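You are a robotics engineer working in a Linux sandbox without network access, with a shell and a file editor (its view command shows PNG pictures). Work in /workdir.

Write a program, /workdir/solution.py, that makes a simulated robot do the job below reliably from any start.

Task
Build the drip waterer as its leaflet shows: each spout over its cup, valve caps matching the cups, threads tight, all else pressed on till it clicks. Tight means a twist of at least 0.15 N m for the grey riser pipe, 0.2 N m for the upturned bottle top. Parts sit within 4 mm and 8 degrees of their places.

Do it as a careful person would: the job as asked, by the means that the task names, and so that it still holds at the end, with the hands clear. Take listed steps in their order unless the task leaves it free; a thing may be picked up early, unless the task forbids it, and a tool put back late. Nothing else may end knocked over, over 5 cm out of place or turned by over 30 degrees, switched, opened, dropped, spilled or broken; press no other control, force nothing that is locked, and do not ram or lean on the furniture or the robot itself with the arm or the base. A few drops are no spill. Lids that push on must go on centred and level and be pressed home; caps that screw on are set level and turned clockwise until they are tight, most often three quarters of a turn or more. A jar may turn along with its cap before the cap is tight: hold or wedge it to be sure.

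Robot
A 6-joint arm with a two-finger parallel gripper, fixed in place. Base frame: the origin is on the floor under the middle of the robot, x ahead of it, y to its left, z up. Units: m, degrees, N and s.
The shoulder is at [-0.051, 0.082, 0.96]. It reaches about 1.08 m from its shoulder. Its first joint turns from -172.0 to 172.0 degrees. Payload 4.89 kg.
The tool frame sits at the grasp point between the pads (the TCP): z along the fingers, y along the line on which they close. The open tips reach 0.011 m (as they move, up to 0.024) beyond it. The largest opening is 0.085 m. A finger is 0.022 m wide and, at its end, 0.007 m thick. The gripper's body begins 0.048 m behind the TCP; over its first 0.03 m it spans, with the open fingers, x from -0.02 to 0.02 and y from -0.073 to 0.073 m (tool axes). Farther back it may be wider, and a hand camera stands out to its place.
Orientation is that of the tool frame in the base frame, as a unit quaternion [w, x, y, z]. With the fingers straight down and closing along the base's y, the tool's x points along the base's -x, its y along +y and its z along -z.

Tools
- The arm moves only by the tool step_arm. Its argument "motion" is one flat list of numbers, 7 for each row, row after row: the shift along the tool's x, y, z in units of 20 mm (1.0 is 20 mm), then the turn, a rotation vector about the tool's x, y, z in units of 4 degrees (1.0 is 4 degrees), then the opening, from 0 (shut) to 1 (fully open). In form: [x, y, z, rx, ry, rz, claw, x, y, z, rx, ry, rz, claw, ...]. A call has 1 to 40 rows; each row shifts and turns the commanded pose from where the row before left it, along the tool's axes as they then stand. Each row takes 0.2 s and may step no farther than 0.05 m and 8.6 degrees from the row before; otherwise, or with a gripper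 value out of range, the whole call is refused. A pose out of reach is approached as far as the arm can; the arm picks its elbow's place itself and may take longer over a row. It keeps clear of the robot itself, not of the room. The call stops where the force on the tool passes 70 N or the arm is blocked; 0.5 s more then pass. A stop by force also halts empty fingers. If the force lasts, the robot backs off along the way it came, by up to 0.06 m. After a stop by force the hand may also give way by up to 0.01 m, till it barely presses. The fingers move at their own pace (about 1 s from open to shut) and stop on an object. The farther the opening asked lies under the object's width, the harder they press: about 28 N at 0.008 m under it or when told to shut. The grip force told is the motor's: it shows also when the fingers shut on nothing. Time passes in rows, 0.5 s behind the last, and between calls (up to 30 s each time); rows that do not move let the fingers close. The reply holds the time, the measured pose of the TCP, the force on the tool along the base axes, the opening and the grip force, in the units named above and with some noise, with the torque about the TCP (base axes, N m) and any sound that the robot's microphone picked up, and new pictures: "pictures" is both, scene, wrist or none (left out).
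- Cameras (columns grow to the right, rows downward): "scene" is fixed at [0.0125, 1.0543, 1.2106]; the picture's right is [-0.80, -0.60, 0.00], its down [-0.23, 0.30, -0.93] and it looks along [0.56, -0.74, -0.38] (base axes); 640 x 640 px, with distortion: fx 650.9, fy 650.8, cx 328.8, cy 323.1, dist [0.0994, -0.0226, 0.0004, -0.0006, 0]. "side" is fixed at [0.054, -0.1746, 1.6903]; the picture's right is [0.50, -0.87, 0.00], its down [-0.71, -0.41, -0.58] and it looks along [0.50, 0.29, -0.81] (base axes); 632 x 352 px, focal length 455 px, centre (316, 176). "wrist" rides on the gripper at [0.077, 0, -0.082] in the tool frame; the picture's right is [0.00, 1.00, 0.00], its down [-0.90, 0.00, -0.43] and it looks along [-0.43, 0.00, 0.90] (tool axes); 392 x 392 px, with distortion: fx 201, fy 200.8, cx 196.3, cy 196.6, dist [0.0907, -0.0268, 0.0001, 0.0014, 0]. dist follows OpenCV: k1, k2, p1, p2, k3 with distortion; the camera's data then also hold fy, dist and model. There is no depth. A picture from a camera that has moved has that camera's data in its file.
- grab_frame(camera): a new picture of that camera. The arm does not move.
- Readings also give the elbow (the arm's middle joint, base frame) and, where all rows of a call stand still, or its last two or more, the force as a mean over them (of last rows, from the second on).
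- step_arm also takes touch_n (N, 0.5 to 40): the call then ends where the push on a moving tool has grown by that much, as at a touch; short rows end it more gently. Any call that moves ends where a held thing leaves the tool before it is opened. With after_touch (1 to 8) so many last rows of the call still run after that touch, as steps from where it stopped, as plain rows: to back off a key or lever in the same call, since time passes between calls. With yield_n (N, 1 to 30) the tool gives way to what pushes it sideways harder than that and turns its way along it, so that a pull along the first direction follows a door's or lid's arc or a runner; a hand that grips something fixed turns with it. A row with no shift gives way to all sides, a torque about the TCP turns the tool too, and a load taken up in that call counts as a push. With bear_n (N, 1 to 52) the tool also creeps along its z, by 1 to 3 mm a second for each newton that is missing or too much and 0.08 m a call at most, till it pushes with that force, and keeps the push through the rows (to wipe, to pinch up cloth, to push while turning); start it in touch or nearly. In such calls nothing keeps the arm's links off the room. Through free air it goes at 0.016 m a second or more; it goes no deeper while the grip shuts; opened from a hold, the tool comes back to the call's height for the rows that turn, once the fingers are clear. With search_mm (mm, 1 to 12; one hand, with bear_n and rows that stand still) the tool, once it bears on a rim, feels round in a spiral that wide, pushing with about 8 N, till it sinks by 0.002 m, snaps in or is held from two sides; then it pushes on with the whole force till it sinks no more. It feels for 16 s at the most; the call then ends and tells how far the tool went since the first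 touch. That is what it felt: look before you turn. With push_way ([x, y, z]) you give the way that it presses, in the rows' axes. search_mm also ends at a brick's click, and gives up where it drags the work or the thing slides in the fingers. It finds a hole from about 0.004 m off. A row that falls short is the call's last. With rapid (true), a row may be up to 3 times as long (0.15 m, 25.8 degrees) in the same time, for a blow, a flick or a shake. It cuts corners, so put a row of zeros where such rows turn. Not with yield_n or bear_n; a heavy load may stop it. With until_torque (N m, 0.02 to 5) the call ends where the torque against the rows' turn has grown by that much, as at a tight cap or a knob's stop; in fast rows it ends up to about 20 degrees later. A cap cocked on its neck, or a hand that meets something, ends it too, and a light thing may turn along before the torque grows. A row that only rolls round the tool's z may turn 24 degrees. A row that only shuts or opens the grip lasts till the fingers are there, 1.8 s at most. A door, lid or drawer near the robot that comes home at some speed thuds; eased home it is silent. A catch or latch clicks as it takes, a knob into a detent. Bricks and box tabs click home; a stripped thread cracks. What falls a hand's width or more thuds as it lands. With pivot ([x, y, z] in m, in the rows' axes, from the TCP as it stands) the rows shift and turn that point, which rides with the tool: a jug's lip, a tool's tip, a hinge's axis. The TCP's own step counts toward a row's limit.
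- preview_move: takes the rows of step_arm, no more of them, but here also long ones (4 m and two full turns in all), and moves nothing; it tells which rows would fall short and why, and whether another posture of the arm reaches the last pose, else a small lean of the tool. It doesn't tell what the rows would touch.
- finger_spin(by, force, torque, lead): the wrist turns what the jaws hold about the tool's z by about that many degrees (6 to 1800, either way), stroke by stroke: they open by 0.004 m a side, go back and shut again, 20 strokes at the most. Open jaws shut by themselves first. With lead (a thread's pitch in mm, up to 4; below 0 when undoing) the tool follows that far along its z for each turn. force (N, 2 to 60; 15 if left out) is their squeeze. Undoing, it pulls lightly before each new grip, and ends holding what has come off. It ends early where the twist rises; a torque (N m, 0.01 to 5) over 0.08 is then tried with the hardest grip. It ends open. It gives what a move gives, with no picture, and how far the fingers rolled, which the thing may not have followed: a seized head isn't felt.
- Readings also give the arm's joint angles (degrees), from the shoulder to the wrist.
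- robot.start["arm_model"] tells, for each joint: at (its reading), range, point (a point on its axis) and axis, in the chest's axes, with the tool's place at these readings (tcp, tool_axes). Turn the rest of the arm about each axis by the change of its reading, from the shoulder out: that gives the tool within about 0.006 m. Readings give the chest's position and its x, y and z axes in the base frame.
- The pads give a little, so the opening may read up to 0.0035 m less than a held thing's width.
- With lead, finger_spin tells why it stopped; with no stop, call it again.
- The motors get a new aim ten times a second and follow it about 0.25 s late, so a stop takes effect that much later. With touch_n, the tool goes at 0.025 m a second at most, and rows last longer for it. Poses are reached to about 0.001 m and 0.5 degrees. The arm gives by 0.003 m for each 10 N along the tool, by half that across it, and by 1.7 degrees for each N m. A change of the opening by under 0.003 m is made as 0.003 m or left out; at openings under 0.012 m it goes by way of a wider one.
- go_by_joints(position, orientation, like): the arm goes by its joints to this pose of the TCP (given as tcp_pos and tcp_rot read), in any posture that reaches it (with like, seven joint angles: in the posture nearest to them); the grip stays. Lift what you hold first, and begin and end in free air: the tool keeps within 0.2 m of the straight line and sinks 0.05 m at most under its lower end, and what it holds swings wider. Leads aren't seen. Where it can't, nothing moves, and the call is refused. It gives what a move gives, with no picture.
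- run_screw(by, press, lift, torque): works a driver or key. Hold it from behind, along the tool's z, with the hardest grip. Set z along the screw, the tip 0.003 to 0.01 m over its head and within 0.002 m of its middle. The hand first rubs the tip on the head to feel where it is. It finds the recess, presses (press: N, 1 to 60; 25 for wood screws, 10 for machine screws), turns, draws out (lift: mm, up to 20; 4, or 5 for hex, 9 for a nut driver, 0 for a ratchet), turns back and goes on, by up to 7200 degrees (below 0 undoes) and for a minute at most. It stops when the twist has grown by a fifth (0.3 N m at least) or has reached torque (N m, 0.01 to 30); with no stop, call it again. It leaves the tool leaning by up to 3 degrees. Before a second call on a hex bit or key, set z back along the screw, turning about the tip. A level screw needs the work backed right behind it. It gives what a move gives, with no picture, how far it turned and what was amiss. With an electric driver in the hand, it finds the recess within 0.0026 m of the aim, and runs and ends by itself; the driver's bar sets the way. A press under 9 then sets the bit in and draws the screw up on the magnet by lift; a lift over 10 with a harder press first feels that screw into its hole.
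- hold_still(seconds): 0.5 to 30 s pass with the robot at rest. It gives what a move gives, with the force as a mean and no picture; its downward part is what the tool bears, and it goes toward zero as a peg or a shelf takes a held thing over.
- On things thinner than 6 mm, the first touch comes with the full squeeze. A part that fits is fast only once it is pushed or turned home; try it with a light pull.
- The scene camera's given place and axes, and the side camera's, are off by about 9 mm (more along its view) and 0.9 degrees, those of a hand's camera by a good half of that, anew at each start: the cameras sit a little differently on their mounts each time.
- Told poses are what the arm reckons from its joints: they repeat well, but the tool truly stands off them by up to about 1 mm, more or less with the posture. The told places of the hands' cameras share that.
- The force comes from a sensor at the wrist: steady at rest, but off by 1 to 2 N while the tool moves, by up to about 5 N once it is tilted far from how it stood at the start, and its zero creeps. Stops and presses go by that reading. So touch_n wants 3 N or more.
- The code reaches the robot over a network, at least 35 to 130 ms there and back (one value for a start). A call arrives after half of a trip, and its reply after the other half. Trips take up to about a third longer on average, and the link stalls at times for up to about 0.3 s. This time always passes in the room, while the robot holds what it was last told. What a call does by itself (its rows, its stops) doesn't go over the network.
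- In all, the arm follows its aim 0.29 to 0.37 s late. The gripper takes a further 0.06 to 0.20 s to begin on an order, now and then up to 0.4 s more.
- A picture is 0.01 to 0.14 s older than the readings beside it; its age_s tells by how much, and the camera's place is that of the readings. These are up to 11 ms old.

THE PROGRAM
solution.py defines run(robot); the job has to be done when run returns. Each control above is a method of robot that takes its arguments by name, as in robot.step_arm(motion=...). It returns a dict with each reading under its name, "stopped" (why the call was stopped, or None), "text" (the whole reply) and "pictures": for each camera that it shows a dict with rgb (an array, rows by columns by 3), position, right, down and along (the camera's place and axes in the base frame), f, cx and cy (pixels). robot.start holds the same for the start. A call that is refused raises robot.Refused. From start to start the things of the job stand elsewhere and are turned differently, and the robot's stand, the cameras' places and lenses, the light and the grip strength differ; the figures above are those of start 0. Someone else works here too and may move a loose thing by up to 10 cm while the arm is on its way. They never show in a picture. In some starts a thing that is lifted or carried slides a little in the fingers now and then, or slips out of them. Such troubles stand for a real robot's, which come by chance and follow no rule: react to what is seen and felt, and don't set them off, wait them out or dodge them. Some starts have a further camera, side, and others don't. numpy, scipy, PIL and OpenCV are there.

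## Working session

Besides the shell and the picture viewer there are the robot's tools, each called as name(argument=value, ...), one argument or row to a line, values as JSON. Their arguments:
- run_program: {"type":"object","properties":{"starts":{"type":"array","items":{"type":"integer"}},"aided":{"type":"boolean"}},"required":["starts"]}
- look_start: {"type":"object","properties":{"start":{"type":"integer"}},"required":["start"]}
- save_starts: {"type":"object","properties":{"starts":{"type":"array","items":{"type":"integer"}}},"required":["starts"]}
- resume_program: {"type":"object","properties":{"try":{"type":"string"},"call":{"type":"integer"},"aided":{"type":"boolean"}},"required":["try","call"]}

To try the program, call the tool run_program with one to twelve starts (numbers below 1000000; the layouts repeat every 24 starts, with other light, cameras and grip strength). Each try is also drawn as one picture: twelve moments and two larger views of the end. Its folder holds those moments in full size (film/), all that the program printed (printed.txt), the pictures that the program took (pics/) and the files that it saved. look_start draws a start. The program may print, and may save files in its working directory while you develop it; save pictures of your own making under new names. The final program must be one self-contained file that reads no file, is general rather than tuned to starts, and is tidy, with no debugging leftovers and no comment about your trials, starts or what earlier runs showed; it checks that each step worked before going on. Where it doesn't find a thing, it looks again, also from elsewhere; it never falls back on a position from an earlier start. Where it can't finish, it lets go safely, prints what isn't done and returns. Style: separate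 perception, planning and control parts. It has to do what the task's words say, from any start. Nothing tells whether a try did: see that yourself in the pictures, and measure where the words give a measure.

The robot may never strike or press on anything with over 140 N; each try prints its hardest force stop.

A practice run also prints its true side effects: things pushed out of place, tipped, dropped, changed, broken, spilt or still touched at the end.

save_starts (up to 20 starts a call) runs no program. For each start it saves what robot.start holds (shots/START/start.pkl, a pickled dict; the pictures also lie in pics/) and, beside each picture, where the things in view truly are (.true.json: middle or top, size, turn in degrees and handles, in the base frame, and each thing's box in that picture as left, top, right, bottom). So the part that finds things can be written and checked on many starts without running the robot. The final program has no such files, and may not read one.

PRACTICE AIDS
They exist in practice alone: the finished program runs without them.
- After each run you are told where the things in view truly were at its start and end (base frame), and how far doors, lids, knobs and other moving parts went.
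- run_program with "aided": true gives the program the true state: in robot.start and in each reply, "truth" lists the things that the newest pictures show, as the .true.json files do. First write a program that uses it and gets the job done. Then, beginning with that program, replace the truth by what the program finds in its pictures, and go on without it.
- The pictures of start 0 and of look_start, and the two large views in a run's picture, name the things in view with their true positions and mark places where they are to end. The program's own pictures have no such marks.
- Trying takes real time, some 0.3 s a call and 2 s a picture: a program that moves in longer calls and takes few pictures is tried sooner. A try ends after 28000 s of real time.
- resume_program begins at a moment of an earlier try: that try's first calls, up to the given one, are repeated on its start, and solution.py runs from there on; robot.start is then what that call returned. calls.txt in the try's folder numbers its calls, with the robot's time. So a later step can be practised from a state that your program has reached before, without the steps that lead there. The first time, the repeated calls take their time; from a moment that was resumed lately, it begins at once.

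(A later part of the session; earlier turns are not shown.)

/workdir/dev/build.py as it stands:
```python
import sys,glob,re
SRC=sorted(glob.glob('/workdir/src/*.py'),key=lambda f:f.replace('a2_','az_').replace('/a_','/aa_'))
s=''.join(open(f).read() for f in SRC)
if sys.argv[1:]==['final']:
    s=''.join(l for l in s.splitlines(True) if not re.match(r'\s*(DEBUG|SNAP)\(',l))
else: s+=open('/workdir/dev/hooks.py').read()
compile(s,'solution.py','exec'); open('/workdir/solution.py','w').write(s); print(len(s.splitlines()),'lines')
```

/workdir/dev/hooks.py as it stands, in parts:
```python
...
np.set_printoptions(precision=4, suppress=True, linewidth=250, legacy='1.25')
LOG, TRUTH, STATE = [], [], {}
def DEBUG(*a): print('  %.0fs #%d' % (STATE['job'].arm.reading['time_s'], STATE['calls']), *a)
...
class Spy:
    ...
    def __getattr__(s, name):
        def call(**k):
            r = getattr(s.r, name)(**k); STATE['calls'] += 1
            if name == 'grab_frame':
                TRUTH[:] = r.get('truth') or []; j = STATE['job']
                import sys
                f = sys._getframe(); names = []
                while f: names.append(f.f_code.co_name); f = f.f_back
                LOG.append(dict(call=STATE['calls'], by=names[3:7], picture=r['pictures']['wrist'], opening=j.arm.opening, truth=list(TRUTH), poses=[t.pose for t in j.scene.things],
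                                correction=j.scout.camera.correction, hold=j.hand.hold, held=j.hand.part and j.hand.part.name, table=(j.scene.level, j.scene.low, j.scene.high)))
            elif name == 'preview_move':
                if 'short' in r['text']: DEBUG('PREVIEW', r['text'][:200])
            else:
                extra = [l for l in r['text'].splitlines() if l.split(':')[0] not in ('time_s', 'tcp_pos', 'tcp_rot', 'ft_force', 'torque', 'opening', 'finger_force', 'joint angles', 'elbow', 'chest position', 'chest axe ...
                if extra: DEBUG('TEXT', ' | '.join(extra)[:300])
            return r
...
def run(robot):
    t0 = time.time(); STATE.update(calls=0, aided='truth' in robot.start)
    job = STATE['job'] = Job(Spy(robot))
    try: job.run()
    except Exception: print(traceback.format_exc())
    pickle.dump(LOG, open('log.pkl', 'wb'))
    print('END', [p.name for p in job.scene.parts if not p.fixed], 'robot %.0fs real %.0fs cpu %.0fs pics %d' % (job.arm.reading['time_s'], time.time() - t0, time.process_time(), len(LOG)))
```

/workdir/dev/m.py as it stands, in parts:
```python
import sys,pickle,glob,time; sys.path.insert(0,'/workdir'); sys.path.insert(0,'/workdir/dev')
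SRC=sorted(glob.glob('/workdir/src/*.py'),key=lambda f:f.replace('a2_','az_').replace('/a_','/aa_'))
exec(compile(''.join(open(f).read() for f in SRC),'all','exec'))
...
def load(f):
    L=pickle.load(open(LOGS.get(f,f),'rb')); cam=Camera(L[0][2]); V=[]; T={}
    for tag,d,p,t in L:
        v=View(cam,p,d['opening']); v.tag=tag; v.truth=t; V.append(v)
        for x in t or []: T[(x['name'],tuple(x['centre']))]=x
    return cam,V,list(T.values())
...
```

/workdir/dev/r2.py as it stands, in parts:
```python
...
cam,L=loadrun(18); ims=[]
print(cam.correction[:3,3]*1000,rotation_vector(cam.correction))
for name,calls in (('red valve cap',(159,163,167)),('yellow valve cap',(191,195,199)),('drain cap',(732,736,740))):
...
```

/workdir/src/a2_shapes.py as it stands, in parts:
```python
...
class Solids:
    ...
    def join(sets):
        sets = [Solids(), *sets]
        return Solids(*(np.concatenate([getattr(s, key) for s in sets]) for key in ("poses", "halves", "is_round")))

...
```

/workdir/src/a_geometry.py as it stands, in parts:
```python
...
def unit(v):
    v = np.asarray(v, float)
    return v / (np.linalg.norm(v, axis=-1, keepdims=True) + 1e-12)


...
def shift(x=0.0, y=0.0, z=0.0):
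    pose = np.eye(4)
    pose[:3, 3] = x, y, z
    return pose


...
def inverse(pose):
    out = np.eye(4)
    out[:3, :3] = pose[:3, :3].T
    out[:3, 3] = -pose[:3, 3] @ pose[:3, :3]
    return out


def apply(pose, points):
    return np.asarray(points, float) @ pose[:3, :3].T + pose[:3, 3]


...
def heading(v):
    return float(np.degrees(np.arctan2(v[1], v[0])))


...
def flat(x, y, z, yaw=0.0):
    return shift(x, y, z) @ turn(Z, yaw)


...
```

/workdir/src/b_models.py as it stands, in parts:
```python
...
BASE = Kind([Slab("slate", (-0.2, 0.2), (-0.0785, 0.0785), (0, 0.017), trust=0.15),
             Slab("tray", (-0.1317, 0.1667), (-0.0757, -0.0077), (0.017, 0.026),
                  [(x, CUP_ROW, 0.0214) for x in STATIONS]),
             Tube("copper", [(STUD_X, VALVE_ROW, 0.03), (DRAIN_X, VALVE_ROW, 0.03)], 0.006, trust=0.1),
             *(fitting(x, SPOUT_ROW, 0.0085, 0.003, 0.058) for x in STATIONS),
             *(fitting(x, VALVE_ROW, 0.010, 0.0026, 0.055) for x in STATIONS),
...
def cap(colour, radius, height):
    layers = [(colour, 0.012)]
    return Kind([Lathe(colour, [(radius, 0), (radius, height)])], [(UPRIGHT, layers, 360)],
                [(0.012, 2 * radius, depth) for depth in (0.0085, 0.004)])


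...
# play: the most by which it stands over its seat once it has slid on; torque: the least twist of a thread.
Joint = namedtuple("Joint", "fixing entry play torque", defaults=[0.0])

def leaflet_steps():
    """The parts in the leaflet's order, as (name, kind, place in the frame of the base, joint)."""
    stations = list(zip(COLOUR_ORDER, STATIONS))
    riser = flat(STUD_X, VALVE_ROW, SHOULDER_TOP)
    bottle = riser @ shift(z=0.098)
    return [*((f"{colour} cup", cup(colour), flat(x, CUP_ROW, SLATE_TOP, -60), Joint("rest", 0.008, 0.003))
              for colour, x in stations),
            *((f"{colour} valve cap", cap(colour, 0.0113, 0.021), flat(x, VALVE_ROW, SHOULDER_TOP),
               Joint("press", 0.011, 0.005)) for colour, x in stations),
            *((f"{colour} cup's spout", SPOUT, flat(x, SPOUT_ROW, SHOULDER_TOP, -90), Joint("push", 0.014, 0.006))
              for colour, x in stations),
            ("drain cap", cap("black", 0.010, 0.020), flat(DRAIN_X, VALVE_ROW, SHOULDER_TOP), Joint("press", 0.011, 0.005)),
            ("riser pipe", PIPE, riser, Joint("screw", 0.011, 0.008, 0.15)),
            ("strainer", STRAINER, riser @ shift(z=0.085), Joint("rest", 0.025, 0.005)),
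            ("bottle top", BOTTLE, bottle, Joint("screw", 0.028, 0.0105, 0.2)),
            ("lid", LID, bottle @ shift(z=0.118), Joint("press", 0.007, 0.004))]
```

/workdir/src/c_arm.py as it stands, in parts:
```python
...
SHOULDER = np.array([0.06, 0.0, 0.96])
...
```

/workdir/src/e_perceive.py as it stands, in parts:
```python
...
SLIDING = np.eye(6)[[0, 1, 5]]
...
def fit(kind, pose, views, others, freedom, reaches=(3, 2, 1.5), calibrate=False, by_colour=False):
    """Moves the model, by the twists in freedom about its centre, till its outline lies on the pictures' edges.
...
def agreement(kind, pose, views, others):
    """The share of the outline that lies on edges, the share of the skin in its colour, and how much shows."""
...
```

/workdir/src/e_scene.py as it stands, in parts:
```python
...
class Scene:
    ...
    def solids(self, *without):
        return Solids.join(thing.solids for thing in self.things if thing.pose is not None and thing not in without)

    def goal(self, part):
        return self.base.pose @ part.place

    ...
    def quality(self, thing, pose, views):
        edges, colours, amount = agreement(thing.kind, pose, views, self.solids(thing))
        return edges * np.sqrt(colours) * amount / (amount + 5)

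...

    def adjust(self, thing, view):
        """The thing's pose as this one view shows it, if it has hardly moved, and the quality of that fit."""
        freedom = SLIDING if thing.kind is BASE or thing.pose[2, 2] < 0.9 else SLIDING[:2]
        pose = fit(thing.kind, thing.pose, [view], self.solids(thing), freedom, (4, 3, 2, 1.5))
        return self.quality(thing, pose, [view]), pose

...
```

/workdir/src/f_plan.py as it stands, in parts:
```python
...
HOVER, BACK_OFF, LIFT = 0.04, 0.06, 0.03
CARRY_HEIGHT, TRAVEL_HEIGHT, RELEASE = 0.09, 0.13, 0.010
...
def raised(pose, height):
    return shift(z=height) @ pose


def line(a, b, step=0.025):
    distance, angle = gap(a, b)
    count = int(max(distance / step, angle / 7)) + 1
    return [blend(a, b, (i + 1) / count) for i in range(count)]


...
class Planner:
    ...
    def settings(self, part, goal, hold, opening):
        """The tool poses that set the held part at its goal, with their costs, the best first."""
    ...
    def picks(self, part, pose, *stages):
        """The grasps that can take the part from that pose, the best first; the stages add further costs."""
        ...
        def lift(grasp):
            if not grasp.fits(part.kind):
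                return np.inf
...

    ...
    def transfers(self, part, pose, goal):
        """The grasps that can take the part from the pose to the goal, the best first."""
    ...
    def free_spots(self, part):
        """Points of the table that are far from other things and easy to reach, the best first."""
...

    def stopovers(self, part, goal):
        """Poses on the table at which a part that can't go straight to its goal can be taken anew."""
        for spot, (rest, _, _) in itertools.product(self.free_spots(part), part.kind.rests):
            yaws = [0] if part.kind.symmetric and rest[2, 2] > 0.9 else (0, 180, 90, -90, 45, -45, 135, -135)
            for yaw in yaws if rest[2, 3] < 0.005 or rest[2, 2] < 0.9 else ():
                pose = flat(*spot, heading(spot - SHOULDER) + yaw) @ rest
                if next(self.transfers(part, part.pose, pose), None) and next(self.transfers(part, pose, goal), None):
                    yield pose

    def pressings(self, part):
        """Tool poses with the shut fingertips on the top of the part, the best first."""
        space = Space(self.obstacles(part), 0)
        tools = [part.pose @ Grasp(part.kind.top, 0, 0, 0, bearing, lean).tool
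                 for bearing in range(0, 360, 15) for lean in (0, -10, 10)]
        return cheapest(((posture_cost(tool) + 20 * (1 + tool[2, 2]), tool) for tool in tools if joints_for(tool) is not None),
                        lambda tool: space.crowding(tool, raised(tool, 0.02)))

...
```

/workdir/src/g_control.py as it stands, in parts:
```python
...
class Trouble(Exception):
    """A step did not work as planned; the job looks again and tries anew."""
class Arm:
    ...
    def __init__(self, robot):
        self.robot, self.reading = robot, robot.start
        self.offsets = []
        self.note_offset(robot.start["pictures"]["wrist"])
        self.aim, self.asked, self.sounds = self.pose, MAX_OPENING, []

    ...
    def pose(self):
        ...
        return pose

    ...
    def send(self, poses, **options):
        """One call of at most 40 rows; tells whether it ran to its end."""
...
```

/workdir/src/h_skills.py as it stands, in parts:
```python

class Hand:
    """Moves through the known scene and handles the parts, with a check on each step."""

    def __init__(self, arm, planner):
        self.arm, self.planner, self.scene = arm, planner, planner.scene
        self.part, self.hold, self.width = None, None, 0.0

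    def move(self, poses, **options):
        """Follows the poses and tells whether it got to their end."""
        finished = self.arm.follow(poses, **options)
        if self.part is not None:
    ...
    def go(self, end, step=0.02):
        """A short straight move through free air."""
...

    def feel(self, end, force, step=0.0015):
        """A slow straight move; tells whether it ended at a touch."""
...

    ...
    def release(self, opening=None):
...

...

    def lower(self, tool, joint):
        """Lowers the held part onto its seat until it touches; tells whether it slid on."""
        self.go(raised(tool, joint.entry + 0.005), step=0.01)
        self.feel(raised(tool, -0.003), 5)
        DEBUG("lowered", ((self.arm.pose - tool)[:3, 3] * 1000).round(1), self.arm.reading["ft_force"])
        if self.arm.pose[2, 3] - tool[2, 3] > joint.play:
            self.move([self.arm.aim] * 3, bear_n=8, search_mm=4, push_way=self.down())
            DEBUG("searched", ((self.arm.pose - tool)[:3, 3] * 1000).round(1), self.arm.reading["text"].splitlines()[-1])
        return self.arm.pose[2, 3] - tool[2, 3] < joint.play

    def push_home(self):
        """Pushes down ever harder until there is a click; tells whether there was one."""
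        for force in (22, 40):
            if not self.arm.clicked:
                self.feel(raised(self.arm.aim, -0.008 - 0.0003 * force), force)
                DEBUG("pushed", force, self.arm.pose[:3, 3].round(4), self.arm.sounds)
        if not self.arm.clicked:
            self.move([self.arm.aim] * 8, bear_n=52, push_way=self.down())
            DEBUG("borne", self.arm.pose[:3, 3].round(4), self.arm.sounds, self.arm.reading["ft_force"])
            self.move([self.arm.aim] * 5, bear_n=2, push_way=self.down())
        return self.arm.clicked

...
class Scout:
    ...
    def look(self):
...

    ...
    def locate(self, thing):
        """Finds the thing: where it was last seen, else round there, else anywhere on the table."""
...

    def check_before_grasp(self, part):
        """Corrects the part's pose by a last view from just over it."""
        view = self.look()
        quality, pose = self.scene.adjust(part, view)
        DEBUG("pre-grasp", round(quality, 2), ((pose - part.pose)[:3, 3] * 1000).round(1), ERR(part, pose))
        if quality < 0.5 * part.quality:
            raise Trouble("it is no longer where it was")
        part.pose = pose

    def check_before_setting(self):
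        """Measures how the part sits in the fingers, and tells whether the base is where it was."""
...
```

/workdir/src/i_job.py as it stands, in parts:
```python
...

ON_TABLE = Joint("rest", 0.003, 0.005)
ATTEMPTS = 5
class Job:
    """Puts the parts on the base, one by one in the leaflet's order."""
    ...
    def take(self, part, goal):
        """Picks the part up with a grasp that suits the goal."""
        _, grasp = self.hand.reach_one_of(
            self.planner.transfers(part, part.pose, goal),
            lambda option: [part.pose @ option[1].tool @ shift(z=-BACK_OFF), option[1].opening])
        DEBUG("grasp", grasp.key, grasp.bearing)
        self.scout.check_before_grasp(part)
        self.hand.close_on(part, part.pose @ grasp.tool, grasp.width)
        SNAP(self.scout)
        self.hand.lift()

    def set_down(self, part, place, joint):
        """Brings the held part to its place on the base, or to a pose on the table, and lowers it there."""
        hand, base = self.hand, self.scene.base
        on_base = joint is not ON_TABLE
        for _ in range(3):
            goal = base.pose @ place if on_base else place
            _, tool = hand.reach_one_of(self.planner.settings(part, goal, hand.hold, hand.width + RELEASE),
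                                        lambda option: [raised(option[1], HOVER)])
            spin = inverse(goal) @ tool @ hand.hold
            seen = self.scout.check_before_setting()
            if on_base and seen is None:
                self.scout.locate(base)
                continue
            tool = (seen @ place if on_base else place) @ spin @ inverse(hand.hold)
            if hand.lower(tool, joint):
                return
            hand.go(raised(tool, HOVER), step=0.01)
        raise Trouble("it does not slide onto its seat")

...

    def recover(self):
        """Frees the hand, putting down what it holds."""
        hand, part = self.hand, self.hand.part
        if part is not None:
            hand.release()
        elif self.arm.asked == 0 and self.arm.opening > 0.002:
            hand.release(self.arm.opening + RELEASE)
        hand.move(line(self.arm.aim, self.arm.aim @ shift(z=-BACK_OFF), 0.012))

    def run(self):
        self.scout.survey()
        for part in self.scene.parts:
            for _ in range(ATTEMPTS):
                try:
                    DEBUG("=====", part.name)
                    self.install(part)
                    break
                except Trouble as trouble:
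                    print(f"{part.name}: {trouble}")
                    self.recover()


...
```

View /workdir/v/a.png

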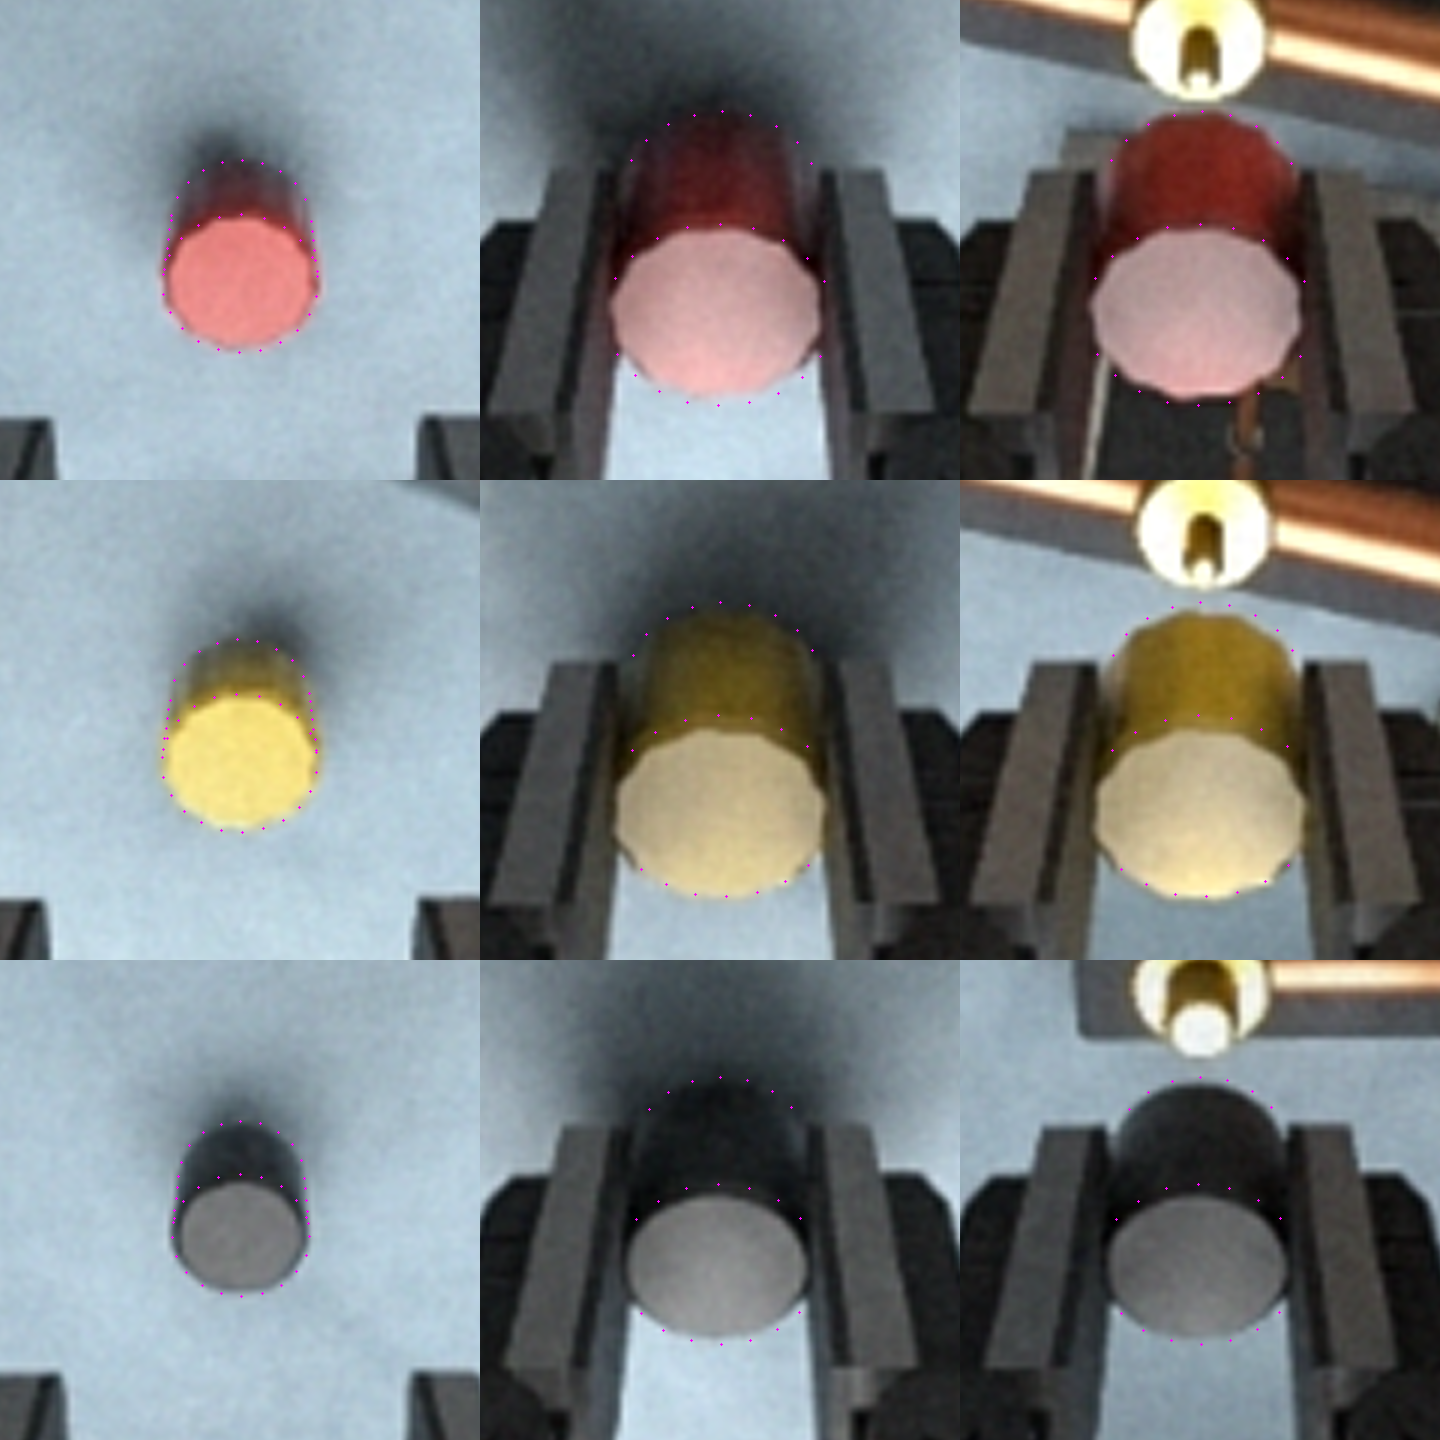

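```bash
cd /workdir; cat > dev/xhead.py <<'E'
import sys,glob,pickle
SRC=sorted(glob.glob('/workdir/src/*.py'),key=lambda f:f.replace('a2_','az_').replace('/a_','/aa_'))
exec(compile(''.join(open(f).read() for f in SRC),'all','exec'))
np.set_printoptions(precision=4,suppress=True,linewidth=200,legacy='1.25')
def DEBUG(*a): print(*a)
def SNAP(*a): pass
def ERR(*a): return ''
def resumed(robot,runno,call):
    L=pickle.load(open(glob.glob('/workdir/runs/%03d_start*/log.pkl'%runno)[0],'rb')); e=min(L,key=lambda e:abs(e['call']-call))
    r=robot.hold_still(seconds=0.5); r['pictures']=robot.grab_frame(camera='wrist')['pictures']; robot.start=r
    j=Job(robot); sc=j.scene; sc.level,sc.low,sc.high=e['table']
    for t,p in zip(sc.things,e['poses']): t.pose=p; t.quality=0.6
    j.scout.camera.correction=e['correction']; j.arm.asked=j.arm.opening
    if e['held']:
        j.hand.part=[t for t in sc.things if t.name==e['held']][0]; j.hand.hold=e['hold']; j.hand.width=j.arm.opening; j.arm.asked=0
    return j
E
cat > solution.py <<'E'
exec(open('/workdir/dev/xhead.py').read())
def run(robot):
    j=resumed(robot,18,167); a=j.arm; h=j.hand; tool=raised(a.aim,-HOVER); tool[2,3]=j.scene.goal(h.part)[2,3]+h.hold[2,3]
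    print(tool[:3,3], j.scene.goal(h.part)[:3,3])
    for dx,dy in [(d,0) for d in (0,0.5,-0.5,1,-1,1.5,-1.5,2.2,-2.2)]+[(0,d) for d in (0.5,-0.5,1,-1,1.5,-1.5,2.2,-2.2)]+[(0,0)]:
        t=shift(dx/1000,dy/1000)@tool
        h.go(raised(t,0.015),0.01); p0=a.pose[:3,3]-tool[:3,3]; f0=np.array(a.reading['ft_force'])
        out=[]
        for z in (0.011,0.009,0.007,0.005,0.003):
            a.send([raised(t,z)]*3); f=a.reading['ft_force']-f0; out.append('%s%s'%(((a.pose-tool)[:3,3]*1000).round(1),f.round(1))); a.aim=raised(t,z)
            if f[2]>7: break
        print((dx,dy),(p0*1000).round(1),' '.join(out),a.sounds)
        h.go(raised(t,0.015),0.01)
E
```

```text
(no output)
```

resume_program(
  try="018_start0",
  call=167,
  aided=true,
)

```text
start 0: the program ran to its end; ended at 429 s after 125 calls; force stops 0; side effects: dw knob0 is still touched; picture: runs/019_start0/film.png
truly, at the start (base frame, m): slate waterer base middle [0.62, 0.204, 0.749], turned -92.0 degrees; red succulent cup middle [0.406, -0.097, 0.757], turned 76.0 degrees; orange strainer middle [0.645, 0.45, 0.74], turned -66.0 degrees; blue succulent cup middle [0.413, 0.014, 0.757], turned -83.0 degrees; white succulent cup middle [0.418, 0.495, 0.757], turned -23.0 degrees; yellow succulent cup middle [0.529, 0.538, 0.757], turned -82.0 degrees; blue valve cap middle [0.5, 0.162, 0.73], turned -142.0 degrees; yellow valve cap middle [0.359, 0.239, 0.73], turned -57.0 degrees; copper spout middle [0.619, -0.139, 0.787], turned 160.0 degrees; copper spout middle [0.562, -0.119, 0.787], turned 160.0 degrees; copper spout middle [0.675, -0.16, 0.787], turned 160.0 degrees; white valve cap middle [0.458, 0.239, 0.73], turned 160.0 degrees; copper spout middle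 [0.732, -0.18, 0.787], turned 160.0 degrees; black drain cap middle [0.4, 0.162, 0.73], turned -84.0 degrees; grey riser pipe middle [0.465, 0.345, 0.735], turned -44.0 degrees; red valve cap middle [0.422, 0.088, 0.73], turned 96.0 degrees
truly, at the end (base frame, m): slate waterer base middle [0.62, 0.204, 0.749], turned -92.0 degrees; red succulent cup middle [0.575, 0.296, 0.775], turned -151.0 degrees; orange strainer middle [0.645, 0.45, 0.74], turned -66.0 degrees; blue succulent cup middle [0.569, 0.146, 0.775], turned -152.0 degrees; white succulent cup middle [0.565, 0.071, 0.775], turned -154.0 degrees; yellow succulent cup middle [0.571, 0.221, 0.775], turned -152.0 degrees; blue valve cap middle [0.5, 0.162, 0.73], turned -142.0 degrees; yellow valve cap middle [0.359, 0.239, 0.73], turned -57.0 degrees; copper spout middle [0.619, -0.139, 0.787], turned 160.0 degrees; copper spout middle [0.562, -0.119, 0.787], turned 160.0 degrees; copper spout middle [0.675, -0.16, 0.787], turned 160.0 degrees; white valve cap middle [0.458, 0.239, 0.73], turned 160.0 degrees; copper spout middle [0.732, -0.18, 0.787], turned 160.0 degrees; black drain cap middle [0.4, 0.162, 0.73], turned -84.0 degrees; grey riser pipe middle [0.465, 0.345, 0.735], turned -44.0 degrees; red valve cap middle [0.679, 0.297, 0.789], turned 123.0 degrees
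0.3  0.3] []
(-1, 0) [-0.9  0.2 14.7] [-1.   0.3 11.3][0.1 0.2 0.6] [-0.6 -0.3 10.1][1.9 1.1 2.3] [-0.3  0.   7.2][1.8 0.6 0.5] [-0.2 -0.2  5.8][3.  2.  1.6] [-0.3  0.   3.7][5.  0.3 1.4] []
(1.5, 0) [ 1.3 -0.2 15.1] [ 1.1 -0.1 10.8][-0.5 -0.5  0.4] [ 0.8 -0.2 10. ][-1.7 -0.5  3.1] [0.8 0.  6.9][-2.6 -1.8  1.4] [ 0.7 -0.1  4.9][-4.3 -0.6  1.8] [ 0.6 -0.1  3. ][-4.5 -0.3  2.5] []
(-1.5, 0) [-1.4 -0.4 14.8] [-1.3  0.2 11.2][ 2.1 -1.   1.7] [-0.8  0.3 10.6][ 2.3 -0.9  3.1] [-0.5  0.1  7.8][ 5.4 -0.9  1.2] [-0.2 -0.1  6. ][ 4.7 -1.1  2.2] [-0.2 -0.1  3.7][ 5.3 -0.4  2.1] []
(2.2, 0) [ 1.8  0.3 14.9] [ 2.3 -0.4 11.6][-1.5  0.1  2.7] [ 1.5 -0.3 10.8][-4.  -1.5  4.8] [1.4 0.2 6.3][-0.8  0.8  0.4] [1.5 0.2 5.9][-4.7  0.2  2.7] [1.5 0.1 3.3][-5.1  0.6  2.7] []
(-2.2, 0) [-2.4  0.2 14.6] [-2.2  0.1 13.1][-0.7 -0.6  5. ] [-1.9  0.2 13. ][-1.3 -1.1  8.3] []
(0, 0.5) [ 0.3  0.2 15.5] [ 0.   0.1 11.3][0.1 0.  0.3] [ 0.7  0.3 10.2][ 2.1 -1.8  3.1] [0.7 0.3 7.2][ 2.7 -1.8  0.8] [0.9 0.5 5. ][ 2.2 -1.9  1.6] [0.8 0.2 3.2][ 1.5 -2.1  2.2] []
(0, -0.5) [ 0.4 -0.3 14.7] [ 0.  -0.3 11.2][ 0.3 -0.2  0.2] [ 0.6 -0.3 10. ][ 2.5 -0.1  2.5] [0.5 0.  7. ][3.2 1.2 0.2] [ 0.7 -0.2  5.3][3.  1.7 1.8] [ 0.5 -0.3  4. ][3.5 1.8 1.9] []
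(0, 1) [ 0.   0.8 14.7] [-0.1  0.5 11. ][0.  0.2 0.1] [ 0.4  0.4 10. ][ 2.1 -0.8  3.1] [0.6 0.5 7.2][ 2.8 -2.1  1.8] [0.6 0.2 5.2][ 2.2 -2.1  2.5] [0.7 0.4 3.4][ 2.8 -2.3  2.3] []
(0, -1) [ 0.3 -1.  15.3] [ 0.3 -0.8 11.3][0.2 0.6 0. ] [ 0.6 -0.4 10. ][1.1 2.  2.1] [ 0.3 -0.3  8.4][1.6 3.2 1.4] [ 0.2 -0.5  5.7][2.6 2.5 1.6] [ 0.3 -0.1  4.3][2.9 3.  1.6] []
(0, 1.5) [-0.1  1.9 15.3] [ 0.   1.7 11.7][ 0.6 -0.3  1. ] [ 0.4  0.9 10.3][ 0.8 -1.6  3. ] [0.3 0.4 7.6][ 2.3 -2.8  0.5] [0.4 0.4 5.7][ 1.6 -2.3  1.2] [0.5 0.4 3.7][ 1.6 -2.3  1.5] []
(0, -1.5) [ 0.3 -1.2 14.9] [ 0.3 -1.  10.9][-0.4 -0.1  0. ] [ 0.5 -0.8  9.9][2.6 2.2 2.2] [ 0.3 -0.2  7.6][1.8 2.8 1. ] [ 0.6 -0.6  6. ][1.6 3.3 1.3] [ 0.6 -0.6  3.5][0.9 3.5 1.9] []
(0, 2.2) [-0.1  2.2 15.2] [-0.3  1.9 11.8][ 0.3 -0.6  1.8] [ 0.7  1.4 10.8][ 1.4 -3.   3.6] [0.8 0.8 9.9][ 0.8 -3.9  5.5] [0.4 0.6 5.2][ 1.1 -6.1  2.6] [0.4 0.3 4.1][ 1.  -5.8  3.2] []
(0, -2.2) [ 0.5 -1.7 14.8] [ 0.1 -1.8 11.6][1.1 0.7 0.8] [ 0.4 -1.2 10.4][1.5 1.6 1.9] [ 0.5 -1.1 10. ][0.3 4.7 5.1] [ 0.5 -0.7  5.5][1.  6.  2.2] [ 0.4 -0.7  3.8][0.9 4.9 2.4] []
(0, 0) [ 0.   0.3 14.9] [ 0.1  0.2 11. ][-0.3 -0.1  0.3] [0.4 0.  9.1][ 1.2 -1.   1.4] [ 0.3 -0.1  7. ][ 0.1 -0.6  1.1] [ 0.2 -0.2  5. ][ 0.2 -0.2  1.1] [ 0.3 -0.2  2.8][0.1 0.3 0.9] []
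```

```bash
cd /workdir; cat > dev/ed.py <<'E'
def sub(f,a,b):
    f='/workdir/'+f; s=open(f).read(); assert s.count(a)==1,(f,s.count(a),a); open(f,'w').write(s.replace(a,b,1))
def cut(f,a,b,new):
    """replace from the start of a up to the start of b (None: the end)"""
    f='/workdir/'+f; s=open(f).read(); i=s.index(a); j=len(s) if b is None else s.index(b,i+1); open(f,'w').write(s[:i]+new+s[j:])
E
python - <<'E'
exec(open('dev/ed.py').read())
f='src/h_skills.py'
cut(f,'    def lower(','    def push_home','''    def lower(self, tool, joint):
        """Lowers the held part until it touches, trying round about where it meets a rim; tells whether it slid on."""
        sideways = unit(tool[:3, 1] * [1, 1, 0])
        for across, aside in PROBES:
            target = shift(*across * np.cross(sideways, Z) + aside * sideways) @ tool
            self.go(raised(target, joint.entry + 0.005), step=0.01)
            self.feel(raised(target, -0.003), joint.force, step=0.001)
            DEBUG("lowered", ((self.arm.pose - tool)[:3, 3] * 1000).round(1), self.arm.reading["ft_force"])
            if self.arm.pose[2, 3] - tool[2, 3] < joint.play:
                return True
            self.go(raised(target, joint.entry + 0.005), step=0.01)
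        return False

''')
sub(f,'''

class Hand:''','''

PROBES = 0.0022 * np.array([(0, 0), (1, 0), (-1, 0), (0, 1), (0, -1), (2, 0), (-2, 0)])


class Hand:''')
cut(f,'    def check_before_grasp',None,'''    def still_there(self, thing, view):
        """Whether this view shows the thing where it is thought to be, and its pose as the view has it."""
        pose = self.scene.checked(thing, view)
        DEBUG("check", thing.name, None if pose is None else ((pose - thing.pose)[:3, 3] * 1000).round(1), ERR(thing, pose))
        return pose
''')
f='src/e_scene.py'
cut(f,'    def adjust(',None,'''    def checked(self, thing, view):
        """The thing's pose with the small correction that one view can give, or None if the view shows it gone."""
        others = self.solids(thing)
        freedom = SLIDING if thing.kind is BASE or thing.pose[2, 2] < 0.9 else SLIDING[:2]
        if agreement(thing.kind, thing.pose, [view], others)[2] < 15:
            return thing.pose
        pose = fit(thing.kind, thing.pose, [view], others, freedom, (4, 3, 2, 1.5))
        before, after = self.quality(thing, thing.pose, [view]), self.quality(thing, pose, [view])
        moved = np.linalg.norm(apply(pose, thing.kind.centre) - thing.centre)
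        DEBUG("checked", round(before, 2), round(after, 2), round(moved * 1000, 1))
        if moved < 0.0015 and after > max(before, 0.25):
            return pose
        return thing.pose if before > max(after - 0.15, 0.2) else None

    def in_hand(self, part, hold, view):
        """The pose of the held part, which may have slid or swung between the pads."""
        expected = view.tool @ hold
        DEBUG("in hand", round(self.quality(part, expected, [view]), 2), ERR(part, expected))
        return expected
''')
f='src/b_models.py'
sub(f,'"fixing entry play torque", defaults=[0.0])','"fixing entry play force torque", defaults=[0.0])')
sub(f,'Joint("rest", 0.008, 0.003)','Joint("rest", 0.008, 0.003, 8)')
sub(f,'''Joint("press", 0.011, 0.005)) for''','''Joint("press", 0.013, 0.0075, 10)) for''')
sub(f,'Joint("push", 0.014, 0.006)','Joint("push", 0.014, 0.008, 10)')
sub(f,'''SHOULDER_TOP), Joint("press", 0.011, 0.005)),''','''SHOULDER_TOP), Joint("press", 0.013, 0.0075, 10)),''')
sub(f,'Joint("screw", 0.011, 0.008, 0.15)','Joint("screw", 0.012, 0.0095, 6, 0.15)')
sub(f,'Joint("rest", 0.025, 0.005)','Joint("rest", 0.025, 0.005, 6)')
sub(f,'Joint("screw", 0.028, 0.0105, 0.2)','Joint("screw", 0.028, 0.013, 6, 0.2)')
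sub(f,'Joint("press", 0.007, 0.004)','Joint("press", 0.007, 0.004, 8)')
sub(f,'cap(colour, 0.0113, 0.021)','cap(colour, 0.0111, 0.021)')
f='src/i_job.py'
sub(f,'Joint("rest", 0.003, 0.005)','Joint("rest", 0.006, 0.02, 4)')
sub(f,'''        self.scout.check_before_grasp(part)
''','''        pose = self.scout.still_there(part, self.scout.look())
        if pose is None:
            raise Trouble("it is no longer where it was")
        part.pose = pose
''')
sub(f,'''            seen = self.scout.check_before_setting()
            if on_base and seen is None:
                self.scout.locate(base)
                continue
            tool = (seen @ place if on_base else place) @ spin @ inverse(hand.hold)
            if hand.lower(tool, joint):
                return
            hand.go(raised(tool, HOVER), step=0.01)
''','''            view = self.scout.look()
            hand.hold = inverse(view.tool) @ self.scene.in_hand(part, hand.hold, view)
            if on_base:
                seen = self.scout.still_there(base, view)
                if seen is None and not looked:
                    looked = True
                    self.scout.locate(base)
                    continue
                goal = goal if seen is None else seen @ place
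            tool = goal @ spin @ inverse(hand.hold)
            if hand.lower(tool, joint):
                return
            hand.go(raised(tool, HOVER), step=0.01)
''')
sub(f,'''        on_base = joint is not ON_TABLE
''','''        on_base, looked = joint is not ON_TABLE, False
''')
cut(f,'    def recover(','    def run(self)','''    def recover(self):
        """Frees the hand, putting what it holds down on the table."""
        hand, part = self.hand, self.hand.part
        if part is not None:
            hand.lift()
            for pose in self.planner.resting_places(part):
                if next(self.planner.settings(part, pose, hand.hold, hand.width + RELEASE), None):
                    self.set_down(part, pose, ON_TABLE)
                    break
        if self.arm.asked == 0 and self.arm.opening > 0.002:
            hand.release(self.arm.opening + RELEASE)
        hand.move(line(self.arm.aim, self.arm.aim @ shift(z=-BACK_OFF), 0.012))

''')
f='src/f_plan.py'
cut(f,'    def stopovers(','    def pressings(','''    def resting_places(self, part):
        """Poses in which the part can be left on free spots of the table."""
        for spot, (rest, _, _) in itertools.product(self.free_spots(part), part.kind.rests):
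            yaws = [0] if part.kind.symmetric and rest[2, 2] > 0.9 else (0, 180, 90, -90, 45, -45, 135, -135)
            for yaw in yaws if rest[2, 3] < 0.005 or rest[2, 2] < 0.9 else ():
                yield flat(*spot, heading(spot - SHOULDER) + yaw) @ rest

    def stopovers(self, part, goal):
        """Poses on the table at which a part that can't go straight to its goal can be taken anew."""
        for pose in itertools.islice(self.resting_places(part), 14) if next(self.picks(part, part.pose), None) else ():
            if next(self.transfers(part, part.pose, pose), None) and next(self.transfers(part, pose, goal), None):
                yield pose

''')
f='dev/hooks.py'
sub(f,'''                TRUTH[:] = r.get('truth') or []; j = STATE['job']
''','''                TRUTH[:] = r.get('truth') or []; j = STATE['job']
                if len(LOG) > MAXPICS: raise KeyboardInterrupt
''')
sub(f,"except Exception: print","except BaseException: print")
sub(f,"LOG, TRUTH, STATE = [], [], {}","LOG, TRUTH, STATE, MAXPICS = [], [], {}, 190")
sub(f,"and 'TOUCH' not in l]","and 'changed by as much' not in l]")
E
python dev/build.py
```

```text
1799 lines
```

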